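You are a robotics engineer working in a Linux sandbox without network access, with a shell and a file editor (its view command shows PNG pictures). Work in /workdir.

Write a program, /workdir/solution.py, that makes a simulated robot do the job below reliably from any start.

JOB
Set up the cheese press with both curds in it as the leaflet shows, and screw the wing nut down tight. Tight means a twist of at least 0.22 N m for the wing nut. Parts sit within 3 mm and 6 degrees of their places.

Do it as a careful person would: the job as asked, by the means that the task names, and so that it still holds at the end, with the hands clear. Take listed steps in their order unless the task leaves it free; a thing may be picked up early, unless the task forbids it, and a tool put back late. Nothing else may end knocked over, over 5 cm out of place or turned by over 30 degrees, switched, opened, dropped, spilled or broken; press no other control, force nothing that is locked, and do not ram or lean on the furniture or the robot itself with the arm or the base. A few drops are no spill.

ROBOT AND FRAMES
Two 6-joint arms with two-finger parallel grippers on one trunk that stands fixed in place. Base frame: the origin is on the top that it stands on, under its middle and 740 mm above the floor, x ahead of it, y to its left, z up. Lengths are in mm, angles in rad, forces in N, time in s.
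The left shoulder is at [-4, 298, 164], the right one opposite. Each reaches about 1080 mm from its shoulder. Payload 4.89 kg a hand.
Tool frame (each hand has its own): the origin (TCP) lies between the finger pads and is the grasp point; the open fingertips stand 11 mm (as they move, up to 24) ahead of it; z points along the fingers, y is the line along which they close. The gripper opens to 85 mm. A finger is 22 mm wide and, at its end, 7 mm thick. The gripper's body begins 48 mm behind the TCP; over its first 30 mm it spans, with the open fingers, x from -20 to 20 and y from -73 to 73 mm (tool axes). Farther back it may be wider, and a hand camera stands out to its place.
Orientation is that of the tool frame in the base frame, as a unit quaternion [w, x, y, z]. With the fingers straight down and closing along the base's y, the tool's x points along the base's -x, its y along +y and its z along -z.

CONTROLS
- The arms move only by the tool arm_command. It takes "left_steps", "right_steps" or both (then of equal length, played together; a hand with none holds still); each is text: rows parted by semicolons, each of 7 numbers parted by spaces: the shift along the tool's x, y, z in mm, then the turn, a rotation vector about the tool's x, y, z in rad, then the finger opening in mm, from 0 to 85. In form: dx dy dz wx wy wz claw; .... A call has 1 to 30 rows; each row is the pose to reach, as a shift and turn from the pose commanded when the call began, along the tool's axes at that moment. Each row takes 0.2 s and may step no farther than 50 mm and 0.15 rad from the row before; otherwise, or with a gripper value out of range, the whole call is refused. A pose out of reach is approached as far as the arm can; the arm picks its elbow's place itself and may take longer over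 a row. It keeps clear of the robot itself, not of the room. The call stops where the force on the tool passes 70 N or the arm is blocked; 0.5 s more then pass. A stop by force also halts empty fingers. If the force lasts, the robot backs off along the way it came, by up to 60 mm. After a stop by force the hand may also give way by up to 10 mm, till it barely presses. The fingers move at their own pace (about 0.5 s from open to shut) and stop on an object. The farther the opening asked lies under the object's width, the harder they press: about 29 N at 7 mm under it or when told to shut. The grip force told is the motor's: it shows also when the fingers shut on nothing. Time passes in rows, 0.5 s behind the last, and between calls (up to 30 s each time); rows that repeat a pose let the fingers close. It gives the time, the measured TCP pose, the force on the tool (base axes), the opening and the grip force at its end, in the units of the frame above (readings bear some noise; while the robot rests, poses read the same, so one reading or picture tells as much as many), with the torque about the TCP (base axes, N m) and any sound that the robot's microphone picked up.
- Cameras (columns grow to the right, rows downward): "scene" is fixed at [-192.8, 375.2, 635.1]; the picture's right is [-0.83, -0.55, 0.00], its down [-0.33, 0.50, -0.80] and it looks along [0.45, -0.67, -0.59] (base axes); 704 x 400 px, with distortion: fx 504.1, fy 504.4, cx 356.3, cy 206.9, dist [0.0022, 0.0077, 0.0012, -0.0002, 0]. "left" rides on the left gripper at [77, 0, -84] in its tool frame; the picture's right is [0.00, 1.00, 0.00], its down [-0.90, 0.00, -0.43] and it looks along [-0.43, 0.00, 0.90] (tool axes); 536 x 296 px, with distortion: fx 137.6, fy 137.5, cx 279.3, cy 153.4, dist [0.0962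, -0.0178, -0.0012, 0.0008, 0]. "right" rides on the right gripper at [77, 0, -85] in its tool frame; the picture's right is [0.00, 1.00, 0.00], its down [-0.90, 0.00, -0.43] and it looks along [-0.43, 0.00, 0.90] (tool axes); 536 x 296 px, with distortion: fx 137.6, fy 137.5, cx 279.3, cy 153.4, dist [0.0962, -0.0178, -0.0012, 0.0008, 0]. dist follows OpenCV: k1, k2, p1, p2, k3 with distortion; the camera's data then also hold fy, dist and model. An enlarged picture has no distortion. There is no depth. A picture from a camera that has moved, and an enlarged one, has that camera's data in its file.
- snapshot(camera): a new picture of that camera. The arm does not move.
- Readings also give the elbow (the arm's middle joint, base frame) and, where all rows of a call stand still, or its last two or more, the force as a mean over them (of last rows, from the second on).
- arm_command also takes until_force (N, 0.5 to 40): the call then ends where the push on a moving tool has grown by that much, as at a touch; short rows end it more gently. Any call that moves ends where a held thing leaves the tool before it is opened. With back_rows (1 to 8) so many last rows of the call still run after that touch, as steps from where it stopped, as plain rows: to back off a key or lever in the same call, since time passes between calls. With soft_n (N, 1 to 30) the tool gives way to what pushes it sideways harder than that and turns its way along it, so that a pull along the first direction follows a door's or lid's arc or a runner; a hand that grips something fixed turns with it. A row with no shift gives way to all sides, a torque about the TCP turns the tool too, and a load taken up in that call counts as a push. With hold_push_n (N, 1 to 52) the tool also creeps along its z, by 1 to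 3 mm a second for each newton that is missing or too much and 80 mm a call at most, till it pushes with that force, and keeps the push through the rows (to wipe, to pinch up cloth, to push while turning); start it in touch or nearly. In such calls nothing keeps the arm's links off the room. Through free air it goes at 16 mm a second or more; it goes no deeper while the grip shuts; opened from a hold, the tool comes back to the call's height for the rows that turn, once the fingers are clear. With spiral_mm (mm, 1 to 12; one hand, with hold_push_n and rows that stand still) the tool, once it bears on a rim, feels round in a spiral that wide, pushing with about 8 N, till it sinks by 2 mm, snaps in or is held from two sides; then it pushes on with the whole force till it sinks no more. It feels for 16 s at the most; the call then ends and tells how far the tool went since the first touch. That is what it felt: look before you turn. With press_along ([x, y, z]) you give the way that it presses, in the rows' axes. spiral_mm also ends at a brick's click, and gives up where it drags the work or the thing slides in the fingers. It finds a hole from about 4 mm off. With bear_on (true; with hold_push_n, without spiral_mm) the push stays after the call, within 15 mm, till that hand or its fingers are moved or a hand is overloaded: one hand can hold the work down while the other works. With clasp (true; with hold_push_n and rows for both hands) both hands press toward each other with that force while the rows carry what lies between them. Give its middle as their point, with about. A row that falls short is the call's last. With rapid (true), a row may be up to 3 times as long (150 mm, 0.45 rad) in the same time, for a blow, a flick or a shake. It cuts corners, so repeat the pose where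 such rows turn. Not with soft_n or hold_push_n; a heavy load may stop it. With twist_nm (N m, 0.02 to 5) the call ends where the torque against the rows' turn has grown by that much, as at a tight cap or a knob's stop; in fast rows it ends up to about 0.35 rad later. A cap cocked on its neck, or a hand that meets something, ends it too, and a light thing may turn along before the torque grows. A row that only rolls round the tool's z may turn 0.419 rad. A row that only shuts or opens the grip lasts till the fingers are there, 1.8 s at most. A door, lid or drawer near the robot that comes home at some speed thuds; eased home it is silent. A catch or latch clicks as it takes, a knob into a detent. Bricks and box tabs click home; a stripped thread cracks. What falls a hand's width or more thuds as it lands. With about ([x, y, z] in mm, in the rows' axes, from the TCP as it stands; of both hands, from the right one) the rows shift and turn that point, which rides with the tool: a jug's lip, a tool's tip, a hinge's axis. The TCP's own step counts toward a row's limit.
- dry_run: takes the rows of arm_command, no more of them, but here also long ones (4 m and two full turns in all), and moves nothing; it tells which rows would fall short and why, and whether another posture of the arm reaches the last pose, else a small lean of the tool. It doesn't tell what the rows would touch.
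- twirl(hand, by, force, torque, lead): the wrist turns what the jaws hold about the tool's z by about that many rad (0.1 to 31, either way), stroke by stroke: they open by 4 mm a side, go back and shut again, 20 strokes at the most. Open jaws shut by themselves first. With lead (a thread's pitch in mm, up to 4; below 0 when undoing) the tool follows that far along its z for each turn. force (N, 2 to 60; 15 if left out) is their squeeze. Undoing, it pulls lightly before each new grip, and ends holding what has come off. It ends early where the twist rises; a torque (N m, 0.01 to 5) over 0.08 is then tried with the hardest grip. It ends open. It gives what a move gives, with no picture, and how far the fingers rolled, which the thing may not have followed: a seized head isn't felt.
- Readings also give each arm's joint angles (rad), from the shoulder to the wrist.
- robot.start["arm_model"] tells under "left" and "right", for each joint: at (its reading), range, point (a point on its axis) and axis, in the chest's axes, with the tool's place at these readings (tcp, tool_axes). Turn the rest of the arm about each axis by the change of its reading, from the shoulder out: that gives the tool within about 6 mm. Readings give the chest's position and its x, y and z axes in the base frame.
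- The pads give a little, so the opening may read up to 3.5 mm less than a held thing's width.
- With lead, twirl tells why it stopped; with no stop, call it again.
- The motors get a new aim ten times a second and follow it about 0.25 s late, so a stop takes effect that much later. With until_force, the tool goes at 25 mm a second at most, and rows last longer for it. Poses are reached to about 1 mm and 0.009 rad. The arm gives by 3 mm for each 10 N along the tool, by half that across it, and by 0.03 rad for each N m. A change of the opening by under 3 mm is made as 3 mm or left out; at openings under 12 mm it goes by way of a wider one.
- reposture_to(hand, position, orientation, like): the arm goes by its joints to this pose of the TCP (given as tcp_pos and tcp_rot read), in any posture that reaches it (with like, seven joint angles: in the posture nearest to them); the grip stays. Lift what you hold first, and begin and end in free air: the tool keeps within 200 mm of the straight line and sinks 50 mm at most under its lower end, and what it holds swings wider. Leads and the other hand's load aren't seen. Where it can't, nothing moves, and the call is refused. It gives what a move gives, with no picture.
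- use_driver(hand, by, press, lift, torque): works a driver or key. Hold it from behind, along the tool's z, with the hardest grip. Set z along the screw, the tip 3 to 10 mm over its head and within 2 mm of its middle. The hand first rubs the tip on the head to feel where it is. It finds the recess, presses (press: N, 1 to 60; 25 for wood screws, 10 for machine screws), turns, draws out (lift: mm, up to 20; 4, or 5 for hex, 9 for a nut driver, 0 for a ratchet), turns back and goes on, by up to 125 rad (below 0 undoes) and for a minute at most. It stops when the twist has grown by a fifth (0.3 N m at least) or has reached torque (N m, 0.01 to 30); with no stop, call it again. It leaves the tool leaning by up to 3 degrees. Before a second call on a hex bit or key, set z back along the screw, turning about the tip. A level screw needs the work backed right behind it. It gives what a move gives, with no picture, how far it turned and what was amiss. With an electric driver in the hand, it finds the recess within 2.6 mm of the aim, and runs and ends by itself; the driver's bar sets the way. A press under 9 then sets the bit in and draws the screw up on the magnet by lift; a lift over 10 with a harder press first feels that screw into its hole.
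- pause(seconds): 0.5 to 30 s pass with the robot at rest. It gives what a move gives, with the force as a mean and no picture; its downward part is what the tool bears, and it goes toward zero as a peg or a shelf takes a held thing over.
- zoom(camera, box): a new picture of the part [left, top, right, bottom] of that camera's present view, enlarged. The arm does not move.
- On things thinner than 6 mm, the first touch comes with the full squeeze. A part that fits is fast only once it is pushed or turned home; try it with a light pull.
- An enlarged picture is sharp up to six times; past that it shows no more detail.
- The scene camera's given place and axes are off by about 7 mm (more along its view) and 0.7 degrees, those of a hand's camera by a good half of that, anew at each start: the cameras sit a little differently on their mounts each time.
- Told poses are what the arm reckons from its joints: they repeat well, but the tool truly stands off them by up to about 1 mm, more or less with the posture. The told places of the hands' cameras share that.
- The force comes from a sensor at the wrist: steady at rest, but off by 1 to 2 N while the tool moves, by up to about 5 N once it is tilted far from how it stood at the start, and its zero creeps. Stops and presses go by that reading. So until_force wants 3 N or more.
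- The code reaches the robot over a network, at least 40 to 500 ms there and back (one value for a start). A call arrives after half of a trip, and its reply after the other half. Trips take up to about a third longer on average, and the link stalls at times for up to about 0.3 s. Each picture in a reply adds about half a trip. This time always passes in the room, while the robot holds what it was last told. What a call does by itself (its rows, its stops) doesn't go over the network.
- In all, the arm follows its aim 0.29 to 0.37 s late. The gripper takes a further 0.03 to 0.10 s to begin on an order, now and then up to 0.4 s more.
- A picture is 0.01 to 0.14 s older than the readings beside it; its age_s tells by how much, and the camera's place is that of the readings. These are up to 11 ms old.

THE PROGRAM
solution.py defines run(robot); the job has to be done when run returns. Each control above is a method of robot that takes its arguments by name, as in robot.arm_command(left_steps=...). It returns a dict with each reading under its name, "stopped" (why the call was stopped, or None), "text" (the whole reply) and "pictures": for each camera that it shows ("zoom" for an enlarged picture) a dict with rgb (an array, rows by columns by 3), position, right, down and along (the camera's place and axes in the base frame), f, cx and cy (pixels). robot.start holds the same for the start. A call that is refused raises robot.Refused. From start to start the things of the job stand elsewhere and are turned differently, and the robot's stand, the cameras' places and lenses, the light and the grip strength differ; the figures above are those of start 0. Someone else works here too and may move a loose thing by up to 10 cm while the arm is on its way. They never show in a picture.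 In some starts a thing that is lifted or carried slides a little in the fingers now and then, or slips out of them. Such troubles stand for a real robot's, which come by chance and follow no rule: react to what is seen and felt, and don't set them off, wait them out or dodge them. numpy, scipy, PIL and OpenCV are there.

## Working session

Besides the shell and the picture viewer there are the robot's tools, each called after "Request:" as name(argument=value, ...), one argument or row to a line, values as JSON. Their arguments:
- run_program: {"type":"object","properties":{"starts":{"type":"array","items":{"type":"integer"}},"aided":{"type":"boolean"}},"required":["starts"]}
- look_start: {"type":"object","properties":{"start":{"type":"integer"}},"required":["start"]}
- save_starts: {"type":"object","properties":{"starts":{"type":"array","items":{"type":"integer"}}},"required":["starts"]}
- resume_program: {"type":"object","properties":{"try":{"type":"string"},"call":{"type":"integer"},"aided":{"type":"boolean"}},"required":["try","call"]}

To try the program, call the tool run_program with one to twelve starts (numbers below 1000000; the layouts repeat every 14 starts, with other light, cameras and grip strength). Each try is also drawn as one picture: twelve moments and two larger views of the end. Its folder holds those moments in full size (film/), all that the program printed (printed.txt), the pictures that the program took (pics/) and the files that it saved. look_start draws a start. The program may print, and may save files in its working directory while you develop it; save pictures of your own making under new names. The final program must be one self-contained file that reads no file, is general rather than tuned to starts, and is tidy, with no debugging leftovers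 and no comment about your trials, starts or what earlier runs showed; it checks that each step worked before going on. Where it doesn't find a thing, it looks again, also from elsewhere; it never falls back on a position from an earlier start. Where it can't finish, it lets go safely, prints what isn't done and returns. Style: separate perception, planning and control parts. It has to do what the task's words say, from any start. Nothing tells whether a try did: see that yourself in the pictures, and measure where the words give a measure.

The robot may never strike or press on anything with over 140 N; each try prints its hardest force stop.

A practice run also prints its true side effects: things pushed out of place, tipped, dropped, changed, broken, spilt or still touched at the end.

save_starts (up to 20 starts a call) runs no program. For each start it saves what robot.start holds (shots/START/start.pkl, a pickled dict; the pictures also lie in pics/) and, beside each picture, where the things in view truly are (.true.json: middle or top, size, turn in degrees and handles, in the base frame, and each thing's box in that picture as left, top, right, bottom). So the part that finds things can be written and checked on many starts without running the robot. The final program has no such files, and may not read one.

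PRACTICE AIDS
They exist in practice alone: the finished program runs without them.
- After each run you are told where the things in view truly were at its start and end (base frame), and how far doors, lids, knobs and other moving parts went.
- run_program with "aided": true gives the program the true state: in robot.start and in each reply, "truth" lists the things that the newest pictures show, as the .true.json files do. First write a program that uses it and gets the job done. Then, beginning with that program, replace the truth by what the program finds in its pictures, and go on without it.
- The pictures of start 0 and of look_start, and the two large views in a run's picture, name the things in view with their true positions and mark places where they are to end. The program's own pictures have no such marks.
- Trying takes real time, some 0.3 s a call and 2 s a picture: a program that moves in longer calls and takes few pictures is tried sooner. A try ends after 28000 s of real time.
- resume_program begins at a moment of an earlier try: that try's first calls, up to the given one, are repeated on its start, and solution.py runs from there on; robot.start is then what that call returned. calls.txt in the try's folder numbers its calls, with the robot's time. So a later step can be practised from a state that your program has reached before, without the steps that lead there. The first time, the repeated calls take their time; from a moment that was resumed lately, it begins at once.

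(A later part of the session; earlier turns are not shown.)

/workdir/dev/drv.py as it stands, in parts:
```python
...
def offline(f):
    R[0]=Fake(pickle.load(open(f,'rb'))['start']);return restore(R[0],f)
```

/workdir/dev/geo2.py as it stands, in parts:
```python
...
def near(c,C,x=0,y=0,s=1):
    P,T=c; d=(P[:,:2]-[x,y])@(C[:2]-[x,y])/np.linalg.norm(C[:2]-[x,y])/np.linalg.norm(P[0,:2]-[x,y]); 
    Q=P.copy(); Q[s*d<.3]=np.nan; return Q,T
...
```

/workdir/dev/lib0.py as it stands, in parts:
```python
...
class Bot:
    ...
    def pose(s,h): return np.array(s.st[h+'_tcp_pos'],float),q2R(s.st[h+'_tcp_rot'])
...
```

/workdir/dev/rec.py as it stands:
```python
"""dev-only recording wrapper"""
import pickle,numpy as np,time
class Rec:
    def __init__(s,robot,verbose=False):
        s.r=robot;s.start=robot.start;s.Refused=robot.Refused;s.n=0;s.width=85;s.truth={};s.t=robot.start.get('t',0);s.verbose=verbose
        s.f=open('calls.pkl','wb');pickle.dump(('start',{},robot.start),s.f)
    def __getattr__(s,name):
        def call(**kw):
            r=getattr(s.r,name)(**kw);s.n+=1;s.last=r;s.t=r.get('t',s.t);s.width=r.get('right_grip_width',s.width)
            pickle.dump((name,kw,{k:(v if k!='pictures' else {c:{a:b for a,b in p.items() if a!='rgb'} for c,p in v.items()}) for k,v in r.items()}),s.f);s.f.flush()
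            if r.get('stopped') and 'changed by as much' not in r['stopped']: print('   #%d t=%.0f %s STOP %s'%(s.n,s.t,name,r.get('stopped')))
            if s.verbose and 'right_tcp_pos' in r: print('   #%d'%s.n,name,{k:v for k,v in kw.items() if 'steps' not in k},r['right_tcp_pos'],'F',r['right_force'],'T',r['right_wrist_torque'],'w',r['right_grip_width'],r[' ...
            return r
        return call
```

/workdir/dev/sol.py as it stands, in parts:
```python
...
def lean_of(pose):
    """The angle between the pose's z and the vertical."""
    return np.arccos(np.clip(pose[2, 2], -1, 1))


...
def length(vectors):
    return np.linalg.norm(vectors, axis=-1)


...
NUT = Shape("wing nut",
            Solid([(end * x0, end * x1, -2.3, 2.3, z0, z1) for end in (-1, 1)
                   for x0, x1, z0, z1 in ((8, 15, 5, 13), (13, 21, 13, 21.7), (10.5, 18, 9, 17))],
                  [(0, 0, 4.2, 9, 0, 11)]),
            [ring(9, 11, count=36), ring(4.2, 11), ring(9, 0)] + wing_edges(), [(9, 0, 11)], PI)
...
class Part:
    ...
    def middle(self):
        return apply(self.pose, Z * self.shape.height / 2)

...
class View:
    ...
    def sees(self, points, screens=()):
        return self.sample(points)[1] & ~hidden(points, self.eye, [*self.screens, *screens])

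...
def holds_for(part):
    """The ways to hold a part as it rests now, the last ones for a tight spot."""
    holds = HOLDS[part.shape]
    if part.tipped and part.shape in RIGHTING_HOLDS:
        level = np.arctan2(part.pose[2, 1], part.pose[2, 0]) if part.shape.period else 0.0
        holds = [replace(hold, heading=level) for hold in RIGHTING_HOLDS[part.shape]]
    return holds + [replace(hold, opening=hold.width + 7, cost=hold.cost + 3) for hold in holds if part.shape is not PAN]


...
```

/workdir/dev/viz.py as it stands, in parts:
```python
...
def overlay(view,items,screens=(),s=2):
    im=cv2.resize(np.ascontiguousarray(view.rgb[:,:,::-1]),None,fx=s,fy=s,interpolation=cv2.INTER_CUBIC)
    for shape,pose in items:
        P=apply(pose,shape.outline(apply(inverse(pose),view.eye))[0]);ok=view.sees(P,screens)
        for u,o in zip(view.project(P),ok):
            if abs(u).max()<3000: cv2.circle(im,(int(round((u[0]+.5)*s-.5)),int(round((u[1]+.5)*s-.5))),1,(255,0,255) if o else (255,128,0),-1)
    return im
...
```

Request:
run_program(
  starts=[97,98,99,100,101,102,103,104,105,106,107,108],
)

```text
start 97: the program ran to its end; ended at 1165 s after 618 calls; force stops 0; side effects: none; picture: runs/040_start97/film.png
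truly, at the start (base frame, mm): press base middle [432.0, -172.0, 90.0], turned 84.0 degrees; whey pan middle [107.0, -166.0, 8.0], turned 174.0 degrees; cheese mould middle [318.0, 131.0, 31.0], turned -67.0 degrees; curd middle [418.0, 6.0, 29.0], turned -177.0 degrees; follower middle [208.0, -29.0, 27.0], turned -38.0 degrees; cheese mould middle [287.0, -275.0, 31.0], turned 168.0 degrees; curd middle [543.0, 44.0, 21.0], turned 109.0 degrees; follower middle [293.0, -367.0, 27.0], turned -85.0 degrees; crossbar middle [226.0, -445.0, 8.0], turned -9.0 degrees; spring middle [391.0, -418.0, 15.0], turned -33.0 degrees; washer middle [467.0, -333.0, 22.0], turned -77.0 degrees; wing nut middle [474.0, -458.0, 11.0], turned -67.0 degrees; peg block middle [442.0, -339.0, 13.0], turned 13.0 degrees; cheese pressing frame leaflet middle [612.0, -237.0, 133.0], turned -90.0 degrees; curd slate middle [398.0, -7.0, 4.0], turned -90.0 degrees; airlock middle [423.0, 215.0, 43.0], turned -90.0 degrees
truly, at the end (base frame, mm): press base middle [433.0, -173.0, 90.0], turned 83.0 degrees; whey pan middle [434.0, -172.0, 32.0], turned -97.0 degrees; cheese mould middle [427.0, -225.0, 58.0], turned -174.0 degrees; curd middle [440.0, -122.0, 52.0], turned -172.0 degrees; follower middle [441.0, -122.0, 99.0], turned 1.0 degrees; cheese mould middle [440.0, -121.0, 59.0], turned -109.0 degrees; curd middle [426.0, -223.0, 51.0], turned -172.0 degrees; follower middle [426.0, -225.0, 99.0], turned -32.0 degrees; crossbar middle [433.0, -173.0, 124.0], turned 82.0 degrees; spring middle [432.0, -173.0, 147.0], turned 56.0 degrees; washer middle [433.0, -173.0, 164.0], turned -33.0 degrees; wing nut middle [433.0, -173.0, 177.0], turned -119.0 degrees; cheese pressing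 frame leaflet middle [612.0, -237.0, 133.0], turned -90.0 degrees; peg block middle [442.0, -339.0, 13.0], turned 13.0 degrees; curd slate middle [398.0, -7.0, 4.0], turned -90.0 degrees
   #134 t=285 arm_command STOP stopped in row 2 (right hand): the held thing left the tool; the commanded pose is now the measured one
   #166 t=336 arm_command STOP stopped in row 2 (right hand): the held thing left the tool; the commanded pose is now the measured one
[#292] slid [-5.61 -0.01  7.78] [  0.08 -16.88  -0.  ] 0.75
[#292] aside [ 240.  -180.     2.5] 0.00
Trouble: the crossbar turned in the fingers.
[#298] trouble
   #510 t=1039 arm_command STOP stopped in row 9 (right hand): the torque grew by the amount asked; the commanded pose is now the measured one
[#617] tight 0.54 [ 433.63 -172.94  164.91]
The press is set up and the wing nut is tight.

start 98: the program ran to its end; ended at 1037 s after 518 calls; force stops 0; side effects: none; picture: runs/040_start98/film.png
truly, at the start (base frame, mm): press base middle [389.0, -191.0, 90.0], turned -82.0 degrees; whey pan middle [248.0, -187.0, 8.0], turned 84.0 degrees; cheese mould middle [420.0, 93.0, 31.0], turned -56.0 degrees; curd middle [269.0, -15.0, 21.0], turned 11.0 degrees; follower middle [161.0, -344.0, 27.0], turned 130.0 degrees; cheese mould middle [152.0, 32.0, 31.0], turned -52.0 degrees; curd middle [553.0, 82.0, 21.0], turned 159.0 degrees; follower middle [326.0, -357.0, 27.0], turned -87.0 degrees; crossbar middle [279.0, -443.0, 8.0], turned 18.0 degrees; spring middle [229.0, -327.0, 15.0], turned -24.0 degrees; washer middle [457.0, -353.0, 22.0], turned -89.0 degrees; wing nut middle [141.0, -262.0, 11.0], turned -98.0 degrees; cheese pressing frame leaflet middle [606.0, -251.0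, 133.0], turned -89.0 degrees; curd slate middle [398.0, -7.0, 4.0], turned -90.0 degrees; airlock middle [423.0, 215.0, 43.0], turned -90.0 degrees; airlock middle [368.0, 215.0, 43.0], turned -90.0 degrees
truly, at the end (base frame, mm): press base middle [389.0, -191.0, 90.0], turned -83.0 degrees; whey pan middle [390.0, -192.0, 32.0], turned 97.0 degrees; cheese mould middle [383.0, -141.0, 58.0], turned -34.0 degrees; follower middle [396.0, -243.0, 100.0], turned -28.0 degrees; cheese mould middle [397.0, -243.0, 59.0], turned -164.0 degrees; curd middle [395.0, -243.0, 52.0], turned -135.0 degrees; follower middle [382.0, -141.0, 99.0], turned 71.0 degrees; crossbar middle [389.0, -192.0, 124.0], turned 97.0 degrees; spring middle [390.0, -190.0, 147.0], turned -62.0 degrees; washer middle [388.0, -190.0, 164.0], turned -55.0 degrees; wing nut middle [389.0, -191.0, 177.0], turned -82.0 degrees; peg block middle [431.0, -353.0, 13.0], turned 1.0 degrees; cheese pressing frame leaflet middle [606.0, -251.0, 133.0], turned -89.0 degrees; curd slate middle [398.0, -7.0, 4.0], turned -90.0 degrees
   #408 t=896 arm_command STOP stopped in row 22 (right hand): the torque grew by the amount asked; the commanded pose is now the measured one
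[#517] tight 0.50 [ 389.   -191.03  164.75]
The press is set up and the wing nut is tight.

start 99: the program ran to its end; ended at 1428 s after 699 calls; force stops 0; side effects: none; picture: runs/040_start99/film.png
truly, at the start (base frame, mm): press base middle [392.0, -194.0, 90.0], turned 65.0 degrees; whey pan middle [236.0, -195.0, 8.0], turned -91.0 degrees; cheese mould middle [79.0, -113.0, 31.0], turned -143.0 degrees; curd middle [196.0, 92.0, 21.0], turned 166.0 degrees; follower middle [121.0, -269.0, 27.0], turned 126.0 degrees; cheese mould middle [335.0, 123.0, 31.0], turned 151.0 degrees; curd middle [454.0, 77.0, 25.0], turned 157.0 degrees; follower middle [226.0, -449.0, 27.0], turned 84.0 degrees; crossbar middle [375.0, -444.0, 8.0], turned 164.0 degrees; spring middle [240.0, -329.0, 15.0], turned -162.0 degrees; washer middle [455.0, -365.0, 22.0], turned -89.0 degrees; wing nut middle [239.0, -375.0, 11.0], turned -7.0 degrees; cheese pressing frame leaflet middle [612.0, -225.0, 133.0], turned -89.0 degrees; curd slate middle [407.0, 3.0, 4.0], turned -77.0 degrees; airlock middle [423.0, 215.0, 43.0], turned -90.0 degrees; airlock middle [368.0, 215.0, 43.0], turned -90.0 degrees
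truly, at the end (base frame, mm): press base middle [392.0, -194.0, 90.0], turned 65.0 degrees; whey pan middle [392.0, -194.0, 32.0], turned -115.0 degrees; cheese mould middle [370.0, -241.0, 59.0], turned 43.0 degrees; follower middle [413.0, -146.0, 100.0], turned 87.0 degrees; cheese mould middle [414.0, -146.0, 59.0], turned 126.0 degrees; curd middle [414.0, -146.0, 52.0], turned 86.0 degrees; follower middle [369.0, -241.0, 100.0], turned -63.0 degrees; crossbar middle [392.0, -194.0, 125.0], turned -115.0 degrees; spring middle [392.0, -194.0, 148.0], turned 174.0 degrees; washer middle [392.0, -194.0, 165.0], turned -38.0 degrees; wing nut middle [497.0, -170.0, 8.0], turned 39.0 degrees; cheese pressing frame leaflet middle [612.0, -225.0, 133.0], turned -89.0 degrees; peg block middle [429.0, -366.0, 13.0], turned 1.0 degrees
[#60] slid [-0.46 -1.32  1.99] [-1.85 -2.1   0.36] 0.74
   #334 t=657 arm_command STOP stopped in row 6 (right hand): the held thing left the tool; the commanded pose is now the measured one
Trouble: the part slipped out of the fingers.
[#334] trouble
Trouble: the hand can't get at the wing nut.
[#363] trouble
Trouble: the hand can't get at the wing nut.
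[#391] trouble
Trouble: the hand can't get at the wing nut.
[#419] trouble
Trouble: the hand can't get at the wing nut.
[#447] trouble
Trouble: the hand can't get at the wing nut.
[#475] trouble
Trouble: the hand can't get at the wing nut.
[#503] trouble
Trouble: the hand can't get at the wing nut.
[#531] trouble
Trouble: the hand can't get at the wing nut.
[#559] trouble
Trouble: the hand can't get at the wing nut.
[#587] trouble
Trouble: the hand can't get at the wing nut.
[#615] trouble
Trouble: the hand can't get at the wing nut.
[#643] trouble
Trouble: the hand can't get at the wing nut.
[#671] trouble
Trouble: the hand can't get at the wing nut.
[#699] trouble
Stopped: too many attempts went wrong. Not done: putting the wing nut on, tightening the wing nut.

start 100: the program ran to its end; ended at 1277 s after 609 calls; force stops 0; side effects: none; picture: runs/040_start100/film.png
truly, at the start (base frame, mm): press base middle [387.0, -189.0, 90.0], turned -106.0 degrees; cheese mould middle [139.0, 99.0, 31.0], turned -142.0 degrees; curd middle [360.0, 90.0, 21.0], turned -12.0 degrees; follower middle [179.0, -370.0, 27.0], turned 103.0 degrees; curd middle [509.0, 93.0, 21.0], turned -140.0 degrees; follower middle [293.0, -358.0, 27.0], turned -90.0 degrees; crossbar middle [337.0, -443.0, 8.0], turned 15.0 degrees; spring middle [467.0, -418.0, 15.0], turned 7.0 degrees; washer middle [444.0, -361.0, 22.0], turned -96.0 degrees; wing nut middle [227.0, -263.0, 11.0], turned 86.0 degrees; cheese pressing frame leaflet middle [604.0, -239.0, 133.0], turned -89.0 degrees; curd slate middle [398.0, -7.0, 4.0], turned -90.0 degrees; airlock middle [423.0, 215.0, 43.0], turned -90.0 degrees; cider flagons leaflet middle [612.0, 385.0, 133.0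], turned -90.0 degrees; peg block middle [418.0, -358.0, 13.0], turned -6.0 degrees; airlock stand middle [368.0, 215.0, 15.0], turned -90.0 degrees
truly, at the end (base frame, mm): press base middle [340.0, -188.0, 90.0], turned -106.0 degrees; whey pan middle [340.0, -188.0, 32.0], turned 75.0 degrees; cheese mould middle [325.0, -239.0, 59.0], turned 158.0 degrees; follower middle [324.0, -239.0, 100.0], turned -2.0 degrees; cheese mould middle [353.0, -138.0, 59.0], turned 41.0 degrees; curd middle [325.0, -240.0, 52.0], turned 96.0 degrees; follower middle [352.0, -139.0, 99.0], turned 31.0 degrees; crossbar middle [339.0, -188.0, 124.0], turned 75.0 degrees; spring middle [338.0, -189.0, 147.0], turned 20.0 degrees; washer middle [339.0, -189.0, 164.0], turned -60.0 degrees; wing nut middle [340.0, -188.0, 177.0], turned -69.0 degrees; peg block middle [418.0, -358.0, 13.0], turned -6.0 degrees; curd slate middle [398.0, -7.0, 4.0], turned -90.0 degrees; cheese pressing frame leaflet middle [604.0, -239.0, 133.0], turned -89.0 degrees
Trouble: the rod is not where it was.
[#43] trouble
[#85] aside wing nut False True
[#97] aside [200.  -60.    2.5] 0.00
   #250 t=517 arm_command STOP stopped in row 8 (right hand): the held thing left the tool; the commanded pose is now the measured one
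[#257] slid [16.44  0.02 -0.68] [ 0.01 12.21  0.02] 0.24
Trouble: the curd is not between the fingers.
[#257] trouble
   #552 t=1206 arm_command STOP stopped in row 4 (right hand): the torque grew by the amount asked; the commanded pose is now the measured one
[#608] tight 0.49 [ 338.64 -189.13  165.22]
The press is set up and the wing nut is tight.

start 101: the program ran to its end; ended at 1191 s after 593 calls; force stops 0; side effects: none; picture: runs/040_start101/film.png
truly, at the start (base frame, mm): press base middle [340.0, -196.0, 90.0], turned -96.0 degrees; whey pan middle [142.0, -195.0, 8.0], turned 13.0 degrees; cheese mould middle [133.0, -48.0, 31.0], turned 24.0 degrees; curd middle [339.0, 80.0, 25.0], turned -91.0 degrees; follower middle [186.0, -377.0, 27.0], turned 155.0 degrees; cheese mould middle [239.0, 106.0, 31.0], turned 41.0 degrees; curd middle [462.0, -5.0, 29.0], turned 152.0 degrees; follower middle [307.0, -373.0, 27.0], turned -178.0 degrees; crossbar middle [403.0, -451.0, 8.0], turned 9.0 degrees; spring middle [479.0, -143.0, 15.0], turned 25.0 degrees; washer middle [463.0, -367.0, 22.0], turned -78.0 degrees; wing nut middle [449.0, -271.0, 11.0], turned -4.0 degrees; cheese pressing frame leaflet middle [612.0, -237.0, 133.0], turned -90.0 degrees; airlock middle [423.0, 215.0, 43.0], turned -90.0 degrees; peg block middle [438.0, -372.0, 13.0], turned 12.0 degrees; airlock middle [368.0, 215.0, 43.0], turned -90.0 degrees
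truly, at the end (base frame, mm): press base middle [336.0, -193.0, 90.0], turned -101.0 degrees; whey pan middle [336.0, -193.0, 32.0], turned 79.0 degrees; cheese mould middle [346.0, -142.0, 58.0], turned 148.0 degrees; curd middle [327.0, -244.0, 52.0], turned 117.0 degrees; follower middle [328.0, -244.0, 100.0], turned 53.0 degrees; cheese mould middle [328.0, -244.0, 59.0], turned -73.0 degrees; curd middle [345.0, -142.0, 51.0], turned -172.0 degrees; follower middle [345.0, -142.0, 99.0], turned -52.0 degrees; crossbar middle [336.0, -193.0, 124.0], turned 80.0 degrees; spring middle [336.0, -193.0, 147.0], turned 74.0 degrees; washer middle [336.0, -193.0, 164.0], turned -39.0 degrees; wing nut middle [336.0, -193.0, 177.0], turned -112.0 degrees; cheese pressing frame leaflet middle [612.0, -237.0, 133.0], turned -90.0 degrees; peg block middle [438.0, -372.0, 13.0], turned 12.0 degrees; curd slate middle [394.0, 12.0, 4.0], turned -97.0 degrees
[#60] slid [-1.84  0.62  2.4 ] [ 0.81 -4.49 -0.05] 0.65
[#231] slid [ 0.07 -0.    6.37] [0.07 0.15 0.  ] 0.63
[#307] slid [-1.03  0.76  0.45] [-0.01 -2.43 -0.01] 0.61
   #442 t=988 arm_command STOP stopped in row 24 (right hand): the torque grew by the amount asked; the commanded pose is now the measured one
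   #451 t=1004 arm_command STOP stopped in row 3 (right hand): the torque grew by the amount asked; the commanded pose is now the measured one
[#592] tight 0.48 [ 336.42 -192.17  164.95]
The press is set up and the wing nut is tight.

start 102: the program ran to its end; ended at 1055 s after 548 calls; force stops 0; side effects: none; picture: runs/040_start102/film.png
truly, at the start (base frame, mm): press base middle [399.0, -382.0, 90.0], turned -86.0 degrees; whey pan middle [236.0, -421.0, 8.0], turned -89.0 degrees; cheese mould middle [120.0, -281.0, 31.0], turned -58.0 degrees; curd middle [247.0, -201.0, 21.0], turned -117.0 degrees; follower middle [193.0, -566.0, 27.0], turned -95.0 degrees; cheese mould middle [334.0, -92.0, 31.0], turned -92.0 degrees; curd middle [445.0, -105.0, 21.0], turned 88.0 degrees; follower middle [317.0, -565.0, 27.0], turned 11.0 degrees; crossbar middle [367.0, -665.0, 8.0], turned -11.0 degrees; spring middle [399.0, -606.0, 15.0], turned 41.0 degrees; washer middle [448.0, -560.0, 22.0], turned -96.0 degrees; wing nut middle [110.0, -579.0, 11.0], turned -91.0 degrees; airlock middle [423.0, 15.0, 43.0], turned -90.0 degrees; airlock middle [368.0, 15.0, 43.0], turned -90.0 degrees; curd slate middle [398.0, -207.0, 4.0], turned -90.0 degrees; airlock stand middle [368.0, 15.0, 15.0], turned -90.0 degrees
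truly, at the end (base frame, mm): press base middle [401.0, -384.0, 90.0], turned -94.0 degrees; whey pan middle [401.0, -384.0, 32.0], turned 86.0 degrees; cheese mould middle [396.0, -436.0, 59.0], turned 103.0 degrees; follower middle [396.0, -435.0, 99.0], turned 172.0 degrees; cheese mould middle [404.0, -333.0, 58.0], turned -81.0 degrees; curd middle [398.0, -435.0, 51.0], turned -4.0 degrees; follower middle [405.0, -332.0, 99.0], turned -24.0 degrees; crossbar middle [400.0, -384.0, 124.0], turned -96.0 degrees; spring middle [401.0, -383.0, 147.0], turned 89.0 degrees; washer middle [401.0, -383.0, 164.0], turned -120.0 degrees; wing nut middle [401.0, -384.0, 177.0], turned 14.0 degrees; cheese pressing frame leaflet middle [612.0, -437.0, 133.0], turned -90.0 degrees; peg block middle [423.0, -557.0, 13.0], turned -6.0 degrees; curd slate middle [398.0, -207.0, 4.0], turned -90.0 degrees
[#61] slid [ 1.02 -1.06  3.01] [-2.59  1.87 -0.37] 0.60
   #141 t=302 arm_command STOP stopped in row 2 (right hand): the held thing left the tool; the commanded pose is now the measured one
[#251] slid [ 5.2  -0.01  9.08] [-0.08  3.05 -0.02] 0.53
[#358] slid [-0.35 -0.01  0.82] [-0.11 -0.42  3.59] 0.57
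   #441 t=925 arm_command STOP stopped in row 5 (right hand): the torque grew by the amount asked; the commanded pose is now the measured one
[#547] tight 0.48 [ 400.71 -384.75  164.63]
The press is set up and the wing nut is tight.

start 103: the program ran to its end; ended at 1092 s after 552 calls; force stops 0; side effects: none; picture: runs/040_start103/film.png
truly, at the start (base frame, mm): press base middle [396.0, -180.0, 90.0], turned -101.0 degrees; whey pan middle [180.0, -189.0, 8.0], turned 161.0 degrees; cheese mould middle [184.0, 4.0, 31.0], turned -21.0 degrees; curd middle [445.0, 111.0, 21.0], turned 100.0 degrees; follower middle [270.0, -346.0, 27.0], turned 1.0 degrees; curd middle [366.0, 8.0, 29.0], turned 5.0 degrees; follower middle [182.0, -347.0, 27.0], turned -8.0 degrees; crossbar middle [329.0, -432.0, 8.0], turned -5.0 degrees; spring middle [350.0, -327.0, 15.0], turned 135.0 degrees; washer middle [460.0, -366.0, 22.0], turned -109.0 degrees; wing nut middle [208.0, -471.0, 11.0], turned -31.0 degrees; airlock middle [423.0, 215.0, 43.0], turned -90.0 degrees; airlock middle [368.0, 215.0, 43.0], turned -90.0 degrees; curd slate middle [398.0, -7.0, 4.0], turned -90.0 degrees; airlock stand middle [368.0, 215.0, 15.0], turned -90.0 degrees; cider flagons leaflet middle [612.0, 385.0, 133.0], turned -90.0 degrees
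truly, at the end (base frame, mm): press base middle [347.0, -198.0, 90.0], turned -107.0 degrees; whey pan middle [347.0, -198.0, 32.0], turned -107.0 degrees; cheese mould middle [362.0, -148.0, 59.0], turned -23.0 degrees; curd middle [332.0, -250.0, 51.0], turned -50.0 degrees; follower middle [361.0, -147.0, 99.0], turned -1.0 degrees; cheese mould middle [332.0, -249.0, 58.0], turned -95.0 degrees; curd middle [362.0, -148.0, 51.0], turned 4.0 degrees; follower middle [332.0, -249.0, 99.0], turned 171.0 degrees; crossbar middle [346.0, -198.0, 124.0], turned 74.0 degrees; spring middle [347.0, -198.0, 147.0], turned 87.0 degrees; washer middle [347.0, -199.0, 164.0], turned -111.0 degrees; wing nut middle [347.0, -198.0, 177.0], turned 56.0 degrees; cheese pressing frame leaflet middle [606.0, -222.0, 133.0], turned -90.0 degrees; peg block middle [436.0, -357.0, 13.0], turned -19.0 degrees; curd slate middle [398.0, -7.0, 4.0], turned -90.0 degrees
Trouble: the rod is not where it was.
[#43] trouble
   #454 t=977 arm_command STOP stopped in row 4 (right hand): the torque grew by the amount asked; the commanded pose is now the measured one
[#551] tight 0.65 [ 346.92 -198.81  165.66]
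The press is set up and the wing nut is tight.

start 104: the program ran to its end; ended at 1040 s after 530 calls; force stops 0; side effects: none; picture: runs/040_start104/film.png
truly, at the start (base frame, mm): press base middle [391.0, -192.0, 90.0], turned -92.0 degrees; whey pan middle [262.0, -296.0, 8.0], turned 97.0 degrees; cheese mould middle [261.0, -123.0, 31.0], turned -119.0 degrees; curd middle [520.0, 46.0, 21.0], turned -150.0 degrees; follower middle [8.0, -302.0, 27.0], turned 16.0 degrees; cheese mould middle [208.0, 21.0, 31.0], turned 26.0 degrees; curd middle [319.0, 80.0, 21.0], turned -89.0 degrees; follower middle [139.0, -271.0, 27.0], turned 46.0 degrees; crossbar middle [421.0, -438.0, 8.0], turned 171.0 degrees; spring middle [484.0, -87.0, 15.0], turned -115.0 degrees; washer middle [453.0, -361.0, 22.0], turned -88.0 degrees; wing nut middle [273.0, -454.0, 11.0], turned -50.0 degrees; airlock middle [423.0, 215.0, 43.0], turned -90.0 degrees; cheese pressing frame leaflet middle [615.0, -247.0, 133.0], turned -90.0 degrees; airlock middle [368.0, 215.0, 43.0], turned -90.0 degrees; cider flagons leaflet middle [612.0, 385.0, 133.0], turned -90.0 degrees
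truly, at the end (base frame, mm): press base middle [391.0, -192.0, 90.0], turned -94.0 degrees; whey pan middle [392.0, -192.0, 32.0], turned 86.0 degrees; cheese mould middle [396.0, -139.0, 58.0], turned -95.0 degrees; curd middle [397.0, -140.0, 51.0], turned -154.0 degrees; follower middle [387.0, -243.0, 99.0], turned 131.0 degrees; cheese mould middle [387.0, -243.0, 59.0], turned -98.0 degrees; curd middle [387.0, -244.0, 52.0], turned 159.0 degrees; follower middle [397.0, -139.0, 99.0], turned 10.0 degrees; crossbar middle [392.0, -192.0, 124.0], turned -96.0 degrees; spring middle [391.0, -193.0, 147.0], turned -110.0 degrees; washer middle [392.0, -192.0, 164.0], turned -73.0 degrees; wing nut middle [391.0, -192.0, 177.0], turned -123.0 degrees; cheese pressing frame leaflet middle [615.0, -247.0, 133.0], turned -90.0 degrees; peg block middle [427.0, -362.0, 13.0], turned 2.0 degrees; curd slate middle [398.0, -7.0, 4.0], turned -90.0 degrees
   #157 t=340 arm_command STOP stopped in row 2 (right hand): the held thing left the tool; the commanded pose is now the measured one
   #414 t=907 arm_command STOP stopped in row 8 (right hand): the torque grew by the amount asked; the commanded pose is now the measured one
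[#529] tight 0.51 [ 391.36 -191.33  165.07]
The press is set up and the wing nut is tight.

start 105: the program ran to its end; ended at 1126 s after 530 calls; force stops 0; side effects: none; picture: runs/040_start105/film.png
truly, at the start (base frame, mm): press base middle [368.0, -287.0, 90.0], turned -90.0 degrees; whey pan middle [234.0, -287.0, 8.0], turned 101.0 degrees; cheese mould middle [82.0, -273.0, 31.0], turned 3.0 degrees; curd middle [265.0, -122.0, 21.0], turned 94.0 degrees; follower middle [162.0, -490.0, 27.0], turned -62.0 degrees; cheese mould middle [290.0, -9.0, 31.0], turned -112.0 degrees; curd middle [451.0, 21.0, 21.0], turned -157.0 degrees; follower middle [258.0, -442.0, 27.0], turned 87.0 degrees; crossbar middle [373.0, -557.0, 8.0], turned -1.0 degrees; spring middle [459.0, -182.0, 15.0], turned -112.0 degrees; washer middle [388.0, -464.0, 22.0], turned -71.0 degrees; wing nut middle [235.0, -559.0, 11.0], turned -124.0 degrees; airlock middle [423.0, 115.0, 43.0], turned -90.0 degrees; airlock middle [368.0, 115.0, 43.0], turned -90.0 degrees; curd slate middle [398.0, -107.0, 4.0], turned -90.0 degrees; airlock middle [313.0, 115.0, 43.0], turned -90.0 degrees
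truly, at the end (base frame, mm): press base middle [368.0, -290.0, 90.0], turned -91.0 degrees; whey pan middle [369.0, -290.0, 32.0], turned 89.0 degrees; cheese mould middle [367.0, -341.0, 59.0], turned 172.0 degrees; curd middle [370.0, -236.0, 51.0], turned 121.0 degrees; follower middle [367.0, -342.0, 99.0], turned -136.0 degrees; cheese mould middle [370.0, -237.0, 58.0], turned -95.0 degrees; curd middle [368.0, -343.0, 51.0], turned 65.0 degrees; follower middle [370.0, -237.0, 99.0], turned -157.0 degrees; crossbar middle [369.0, -290.0, 124.0], turned -91.0 degrees; spring middle [369.0, -290.0, 147.0], turned -114.0 degrees; washer middle [369.0, -290.0, 164.0], turned -57.0 degrees; wing nut middle [368.0, -290.0, 177.0], turned 44.0 degrees; cheese pressing frame leaflet middle [606.0, -303.0, 133.0], turned -90.0 degrees; peg block middle [363.0, -472.0, 13.0], turned 19.0 degrees; curd slate middle [398.0, -107.0, 4.0], turned -90.0 degrees; tumbler middle [550.0, 790.0, 68.0], turned -90.0 degrees
   #428 t=983 arm_command STOP stopped in row 3 (right hand): the torque grew by the amount asked; the commanded pose is now the measured one
[#529] tight 0.51 [ 368.22 -290.3   164.77]
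The press is set up and the wing nut is tight.

start 106: the program ran to its end; ended at 1302 s after 524 calls; force stops 0; side effects: none; picture: runs/040_start106/film.png
truly, at the start (base frame, mm): press base middle [402.0, -209.0, 90.0], turned -84.0 degrees; whey pan middle [136.0, -180.0, 8.0], turned -10.0 degrees; curd middle [362.0, 97.0, 21.0], turned -103.0 degrees; follower middle [169.0, -304.0, 27.0], turned -88.0 degrees; cheese mould middle [248.0, -12.0, 31.0], turned 22.0 degrees; curd middle [275.0, 106.0, 21.0], turned -6.0 degrees; follower middle [259.0, -352.0, 27.0], turned 54.0 degrees; crossbar middle [392.0, -448.0, 8.0], turned -160.0 degrees; spring middle [449.0, -56.0, 23.0], turned 68.0 degrees; washer middle [439.0, -365.0, 22.0], turned -92.0 degrees; wing nut middle [195.0, -475.0, 11.0], turned -12.0 degrees; cheese pressing frame leaflet middle [605.0, -252.0, 133.0], turned -89.0 degrees; airlock middle [423.0, 215.0, 43.0], turned -90.0 degrees; airlock middle [368.0, 215.0, 43.0], turned -90.0 degrees; cider flagons leaflet middle [612.0, 385.0, 133.0], turned -90.0 degrees; peg block middle [413.0, -363.0, 13.0], turned -2.0 degrees
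truly, at the end (base frame, mm): press base middle [402.0, -209.0, 90.0], turned -84.0 degrees; whey pan middle [402.0, -208.0, 32.0], turned 96.0 degrees; cheese mould middle [103.0, 34.0, 31.0], turned -14.0 degrees; curd middle [362.0, 97.0, 21.0], turned -103.0 degrees; follower middle [93.0, -262.0, 27.0], turned -83.0 degrees; cheese mould middle [362.0, -69.0, 47.0], turned 26.0 degrees; curd middle [275.0, 106.0, 21.0], turned -6.0 degrees; follower middle [259.0, -352.0, 27.0], turned 54.0 degrees; crossbar middle [392.0, -448.0, 8.0], turned -160.0 degrees; spring middle [449.0, -56.0, 23.0], turned 68.0 degrees; washer middle [439.0, -365.0, 22.0], turned -92.0 degrees; wing nut middle [195.0, -475.0, 11.0], turned -12.0 degrees; curd slate middle [404.0, -21.0, 4.0], turned -92.0 degrees; cheese pressing frame leaflet middle [605.0, -252.0, 133.0], turned -89.0 degrees; airlock middle [368.0, 215.0, 43.0], turned -90.0 degrees; airlock middle [313.0, 215.0, 43.0], turned -90.0 degrees
   #81 t=187 arm_command STOP stopped in row 10 (right hand): the held thing left the tool; the commanded pose is now the measured one
Trouble: the part slipped out of the fingers.
[#81] trouble
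Trouble: the cheese mould is not where it was.
[#115] trouble
Trouble: the cheese mould is not where it was.
[#149] trouble
Trouble: the cheese mould is not where it was.
[#183] trouble
Trouble: the cheese mould is not where it was.
[#217] trouble
Trouble: the cheese mould is not where it was.
[#251] trouble
Trouble: the cheese mould is not where it was.
[#285] trouble
Trouble: the cheese mould is not where it was.
[#319] trouble
Trouble: the cheese mould is not where it was.
[#353] trouble
Trouble: the cheese mould is not where it was.
[#387] trouble
Trouble: the cheese mould is not where it was.
[#421] trouble
Trouble: the cheese mould is not where it was.
[#455] trouble
Trouble: the cheese mould is not where it was.
[#489] trouble
Trouble: the cheese mould is not where it was.
[#523] trouble
Stopped: too many attempts went wrong. Not done: putting the cheese mould on, putting the cheese mould on, putting the curd on, putting the curd on, putting the follower on, putting the follower on, putting the crossbar on, putting the spring on, putting the washer on, putting the wing nut on, tightening the wing nut.

start 107: the program ran to its end; ended at 1228 s after 516 calls; force stops 0; side effects: none; picture: runs/040_start107/film.png
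truly, at the start (base frame, mm): press base middle [367.0, -182.0, 90.0], turned -95.0 degrees; whey pan middle [230.0, -200.0, 8.0], turned -92.0 degrees; cheese mould middle [143.0, 61.0, 31.0], turned 161.0 degrees; curd middle [415.0, 109.0, 21.0], turned 141.0 degrees; cheese mould middle [268.0, 84.0, 31.0], turned -83.0 degrees; curd middle [247.0, -32.0, 21.0], turned 67.0 degrees; follower middle [319.0, -381.0, 27.0], turned -79.0 degrees; crossbar middle [346.0, -463.0, 8.0], turned 173.0 degrees; spring middle [153.0, -234.0, 15.0], turned 13.0 degrees; washer middle [448.0, -362.0, 22.0], turned -95.0 degrees; wing nut middle [480.0, -477.0, 11.0], turned 8.0 degrees; curd slate middle [398.0, -7.0, 4.0], turned -90.0 degrees; airlock middle [423.0, 215.0, 43.0], turned -90.0 degrees; airlock middle [368.0, 215.0, 43.0], turned -90.0 degrees; airlock middle [313.0, 215.0, 43.0], turned -90.0 degrees; airlock stand middle [368.0, 215.0, 15.0], turned -90.0 degrees
truly, at the end (base frame, mm): press base middle [367.0, -181.0, 90.0], turned -96.0 degrees; whey pan middle [367.0, -181.0, 32.0], turned -96.0 degrees; cheese mould middle [362.0, -232.0, 59.0], turned -86.0 degrees; curd middle [362.0, -233.0, 51.0], turned 15.0 degrees; follower middle [362.0, -231.0, 99.0], turned 47.0 degrees; cheese mould middle [373.0, -129.0, 58.0], turned -88.0 degrees; curd middle [374.0, -128.0, 51.0], turned 78.0 degrees; follower middle [374.0, -129.0, 99.0], turned -10.0 degrees; crossbar middle [368.0, -181.0, 124.0], turned -96.0 degrees; spring middle [368.0, -180.0, 147.0], turned -53.0 degrees; washer middle [368.0, -181.0, 164.0], turned -57.0 degrees; wing nut middle [367.0, -181.0, 177.0], turned -117.0 degrees; cheese pressing frame leaflet middle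 [612.0, -237.0, 133.0], turned -90.0 degrees; peg block middle [422.0, -360.0, 13.0], turned -5.0 degrees; curd slate middle [398.0, -7.0, 4.0], turned -90.0 degrees
   #166 t=409 arm_command STOP stopped in row 2 (right hand): the held thing left the tool; the commanded pose is now the measured one
   #418 t=1068 arm_command STOP stopped in row 4 (right hand): the torque grew by the amount asked; the commanded pose is now the measured one
[#515] tight 0.49 [ 367.04 -181.46  165.33]
The press is set up and the wing nut is tight.

start 108: the program ran to its end; ended at 1072 s after 547 calls; force stops 0; side effects: none; picture: runs/040_start108/film.png
truly, at the start (base frame, mm): press base middle [411.0, -253.0, 90.0], turned -102.0 degrees; whey pan middle [245.0, -231.0, 8.0], turned -99.0 degrees; cheese mould middle [130.0, 14.0, 31.0], turned 164.0 degrees; curd middle [238.0, -82.0, 21.0], turned -178.0 degrees; follower middle [135.0, -257.0, 27.0], turned -28.0 degrees; cheese mould middle [309.0, 73.0, 31.0], turned -27.0 degrees; curd middle [574.0, -3.0, 21.0], turned -53.0 degrees; follower middle [189.0, -409.0, 27.0], turned 131.0 degrees; crossbar middle [354.0, -516.0, 8.0], turned -2.0 degrees; spring middle [321.0, -469.0, 9.0], turned 156.0 degrees; washer middle [393.0, -423.0, 22.0], turned -92.0 degrees; wing nut middle [152.0, -514.0, 11.0], turned 144.0 degrees; curd slate middle [398.0, -57.0, 4.0], turned -90.0 degrees; airlock middle [423.0, 165.0, 43.0], turned -90.0 degrees; airlock middle [368.0, 165.0, 43.0], turned -90.0 degrees; cheese pressing frame leaflet middle [612.0, -287.0, 133.0], turned -90.0 degrees
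truly, at the end (base frame, mm): press base middle [412.0, -252.0, 90.0], turned -102.0 degrees; whey pan middle [412.0, -253.0, 32.0], turned -102.0 degrees; cheese mould middle [401.0, -303.0, 58.0], turned 93.0 degrees; curd middle [424.0, -201.0, 52.0], turned -177.0 degrees; follower middle [423.0, -201.0, 99.0], turned 4.0 degrees; cheese mould middle [423.0, -201.0, 59.0], turned -23.0 degrees; curd middle [399.0, -301.0, 51.0], turned 23.0 degrees; follower middle [400.0, -303.0, 99.0], turned -2.0 degrees; crossbar middle [412.0, -254.0, 124.0], turned 76.0 degrees; spring middle [413.0, -252.0, 147.0], turned -161.0 degrees; washer middle [412.0, -253.0, 164.0], turned -21.0 degrees; wing nut middle [411.0, -252.0, 177.0], turned -121.0 degrees; cheese pressing frame leaflet middle [612.0, -287.0, 133.0], turned -90.0 degrees; peg block middle [367.0, -422.0, 13.0], turned -2.0 degrees; curd slate middle [398.0, -57.0, 4.0], turned -90.0 degrees; tumbler middle [550.0, 840.0, 68.0], turned -90.0 degrees
[#291] slid [ 2.71  0.41 -2.48] [ 0.03  3.72 -0.02] 0.48
   #444 t=946 arm_command STOP stopped in row 9 (right hand): the torque grew by the amount asked; the commanded pose is now the measured one
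[#546] tight 0.52 [ 411.96 -252.51  165.03]
The press is set up and the wing nut is tight.
```

```bash
cd /workdir; for s in 99 106; do echo == $s; grep -v "^   t=" runs/040_start$s/log.txt | awk -F'[#\\]]' -v a=$([ $s = 99 ] && echo 322 || echo 72) '$2>=a && $2<=a+48' | sed 's/Hold(//; s/opening=//; s/width=//' | cut -c1-330; done; ls runs/040_start106 | grep "v11\|v14"; cd dev; cat mont.py; python3 mont.py out 2 ../runs/040_start106/v115*.jpg ../runs/040_start99/film/$(ls ../runs/040_start99/film | tail -1) >/dev/null 2>&1; ls ../runs/040_start99/film
```

```text
== 99
[#322] refit wing nut 2 [-0.44  0.63 -1.02] -0.33 0.00 0.64
[#326] held [ 0.11 -0.4  -0.18] [-0.02 -0.09 -0.11] 0.62
[#326] load wing nut [-0.   -0.39 -0.  ] [-0.02 -0.09 -0.11] -0.22 0.62 0.62
[#328] held [ 0.08  0.01 -0.08] [-0.08  0.05 -0.01] 0.60
[#328] load wing nut [ 0.07  0.03 -0.08] [-0.08  0.05 -0.01] -0.22 0.60 0.59
[#333] refit rod 2 [-0.21  0.17 -0.48] 0.00 0.00 0.43
[#334] trouble
[#363] find press 0.60@[393, -195, 90] 0.59@[393, -195, 90] 0.20@[406, -167, 90] 0.18@[378, -225, 90]
[#363] find slate 0.64@[407, 2, 4]
[#363] find peg block 0.56@[429, -367, 5]
[#363] find wing nut 0.46@[498, -171, 8] 0.45@[498, -171, 8] 0.18@[555, 273, 9] 0.04@[388, -195, 186]
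[#363] stock [('press base', [393.0, -195.0, 90.0], 0), ('whey pan', [392.0, -194.0, 31.0], 0), ('cheese mould', [414.0, -147.0, 58.0], 0), ('cheese mould', [370.0, -242.0, 58.0], 0), ('curd', [414.0, -147.0, 52.0], 0), ('curd', [370.0, -243.0, 51.0], 0), ('follower', [413.0, -147.0, 100.0], 0), ('follower', [370.0, -242.0, 100.
[#363] trouble
== 106
[#74] refit cheese mould 2 [ 0.05 -0.3  -0.38] 0.00 0.00 0.74
[#78] held [ 0.72 -0.32 -0.29] [-0.01 -0.34  0.  ] 0.74
[#78] load cheese mould [ 0.48 -0.32  0.33] [-0.01 -0.34  0.  ] -0.75 0.74 0.74
[#80] held [ 0.16 -0.04 -0.15] [0.03 0.05 0.  ] 0.74
[#80] load cheese mould [ 0.13 -0.05 -0.15] [0.03 0.05 0.  ] -0.75 0.74 0.74
[#81] trouble
[#111] find press 0.51@[402, -208, 90] 0.51@[402, -208, 90] 0.23@[399, -186, 91] 0.19@[405, -236, 90]
[#111] find slate 0.55@[403, -21, 4]
[#111] find peg block 0.62@[413, -363, 5]
[#111] find cheese mould 0.75@[103, 35, 31] 0.46@[361, -61, 42] 0.25@[104, 40, 32] 0.24@[358, -65, 32]
[#111] find curd 0.70@[362, 97, 21] 0.68@[275, 106, 22] 0.00@[362, 96, 23]
[#111] find follower 0.53@[259, -352, 27] 0.48@[93, -262, 27] 0.29@[87, -271, 19] 0.23@[255, -362, 18]
[#111] find crossbar 0.70@[392, -448, 8]
[#111] find spring 0.73@[449, -56, 22]
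[#111] find washer 0.53@[439, -364, 22]
[#111] find wing nut 0.41@[195, -475, 11] 0.19@[194, -479, 8] 0.19@[194, -479, 8] 0.19@[560, 284, 11]
[#111] stock [('press base', [402.0, -208.0, 90.0], 0), ('whey pan', [402.0, -206.0, 32.0], 0), ('slate', [403.0, -21.0, 4.0], 0), ('peg block', [413.0, -363.0, 5.0], 0), ('cheese mould', [103.0, 35.0, 31.0], 0), ('cheese mould', [361.0, -61.0, 42.0], 0), ('curd', [362.0, 97.0, 21.0], 0), ('curd', [275.0, 106.0, 22.0], 0), ('fol
[#111] grasp cheese mould 65, 85.0, point=(0, 0, 52), bite=10, cost=0.0, aside=0.0, heading=0.0, roll=0.006) 0.00 0.61 True
[#115] refit cheese mould 2 [-0.38 -4.78  0.56] 0.00 0.00 0.31
[#115] trouble
v115_refit_mould.jpg
v115_refit_mould.pkl
v149_refit_mould.jpg
v149_refit_mould.pkl
import sys,cv2,numpy as np
out=sys.argv[1]; nc=int(sys.argv[2]); ims=[cv2.imread(f) for f in sys.argv[3:]]
H=max(i.shape[0] for i in ims);W=max(i.shape[1] for i in ims)
nr=-(-len(ims)//nc); M=np.zeros((nr*H,nc*W,3),np.uint8)
for k,i in enumerate(ims): M[k//nc*H:k//nc*H+i.shape[0],k%nc*W:k%nc*W+i.shape[1]]=i
if M.shape[1]>1700: M=cv2.resize(M,None,fx=1700/M.shape[1],fy=1700/M.shape[1],interpolation=cv2.INTER_AREA)
cv2.imwrite('/workdir/dev/'+out+'.png',M)
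00_0s.png
01_38s.png
02_110s.png
03_142s.png
04_209s.png
05_317s.png
06_450s.png
07_623s.png
08_908s.png
09_1090s.png
10_1281s.png
11_1428s.png
```

View /workdir/runs/040_start99/film.png

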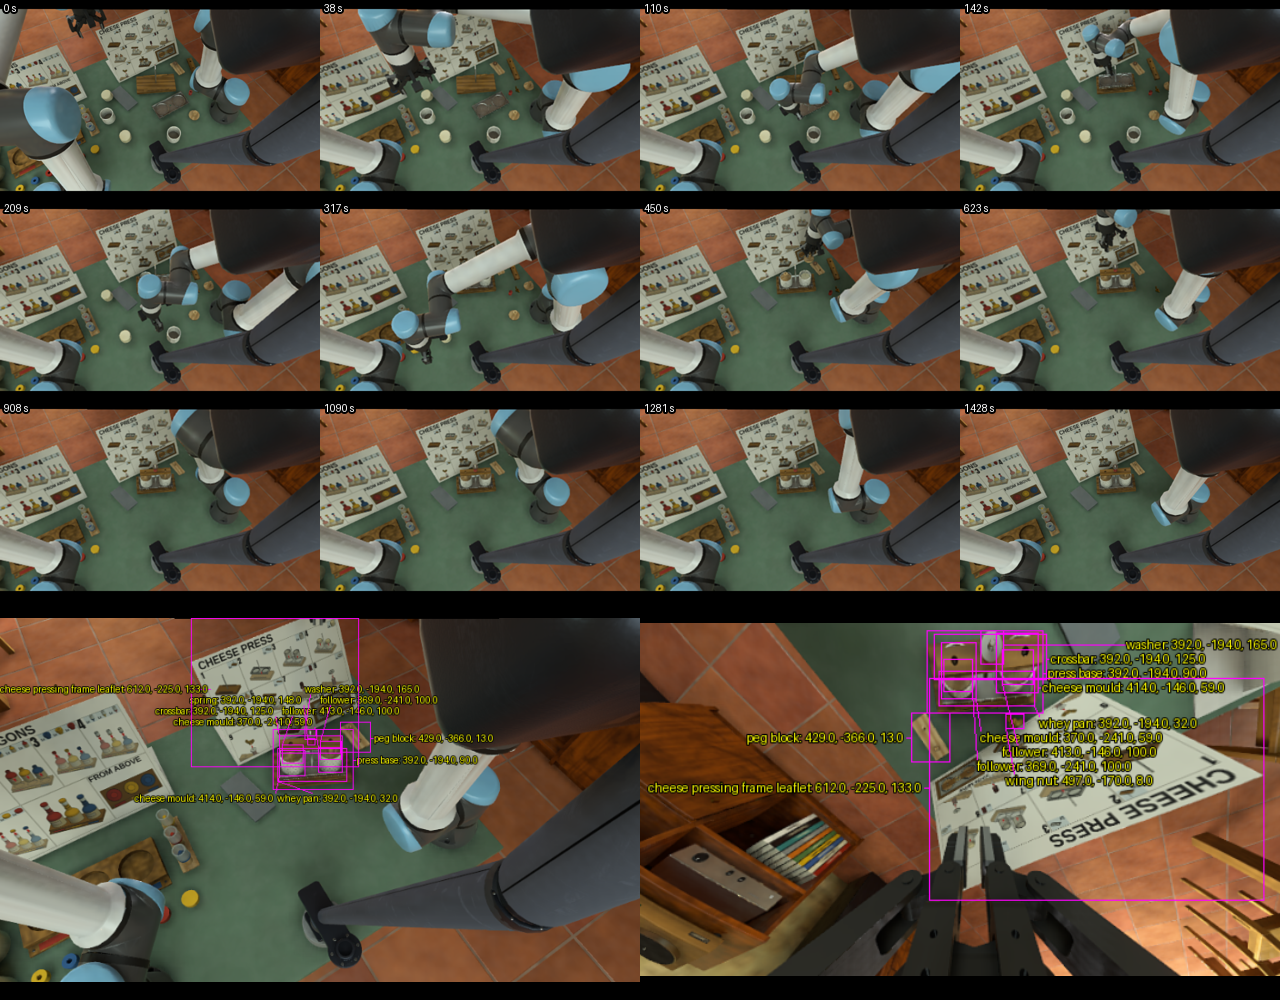

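```bash
cd /workdir/dev; cat > w8.py <<'E'
from drv import *
sol.log=lambda *a,**k:None
w=offline('../runs/040_start99/state_363_stock.pkl');nut=w.loose[0]
print(nut.pose.round(2),np.degrees(lean_of(nut.pose)),[(p.shape.name,p.middle.round()) for p in w.loose])
S=3;im=np.full((900,900,3),255,np.uint8)
def px(p): return np.int32([(-(p[1]-nut.middle[1]))*S+450,(-(p[0]-nut.middle[0]))*S+450])
pts=np.vstack([w.clutter]+[p.cloud for p in w.parts]);pts=pts[np.argsort(-pts[:,2])]
for p in pts:
    c=cv2.applyColorMap(np.uint8([[np.clip(p[2]/200*255,0,255)]]),cv2.COLORMAP_JET)[0,0].tolist();cv2.circle(im,tuple(px(p).tolist()),4,c,-1)
c=w.clutter;near=c[(abs(c[:,1]-nut.middle[1])<10)&(c[:,0]>480)]
for x in np.unique(near[:,0])[:14]: print(x,near[near[:,0]==x][:,2].min(),near[near[:,0]==x][:,2].max())
a=cv2.imread('../runs/040_start106/v115_refit_mould.jpg');a=cv2.resize(a,None,fx=.76,fy=.76)
b=cv2.resize(im,(600,600));o=np.zeros((a.shape[0]+600,a.shape[1],3),np.uint8);o[:a.shape[0]]=a;o[a.shape[0]:,:600]=b
v=max(w.overview,key=lambda v:v.sees(nut.cloud,[p.screen for p in w.parts if p is not nut]).mean()*1000-length(v.eye-nut.middle))
o[a.shape[0]:a.shape[0]+550,600:1600]=cv2.resize(overlay(v,[(NUT,nut.pose)],[]),(1000,550))
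cv2.imwrite('out.png',o)
E
python3 w8.py
```

```text
[[   0.77    0.3    -0.56  503.7 ]
 [   0.64   -0.38    0.67 -178.17]
 [  -0.01   -0.87   -0.48   13.03]
 [   0.      0.      0.      1.  ]] 118.94583579978008 [('wing nut', array([ 498., -171.,    8.]))]
517.5 4.0 140.0
525.0 20.0 156.0
532.5 52.0 180.0
540.0 84.0 188.0
547.5 116.0 212.0
555.0 156.0 236.0
562.5 188.0 260.0
570.0 220.0 284.0
577.5 252.0 284.0
585.0 284.0 284.0
592.5 284.0 284.0
600.0 284.0 284.0
607.5 284.0 284.0
615.0 284.0 284.0
```

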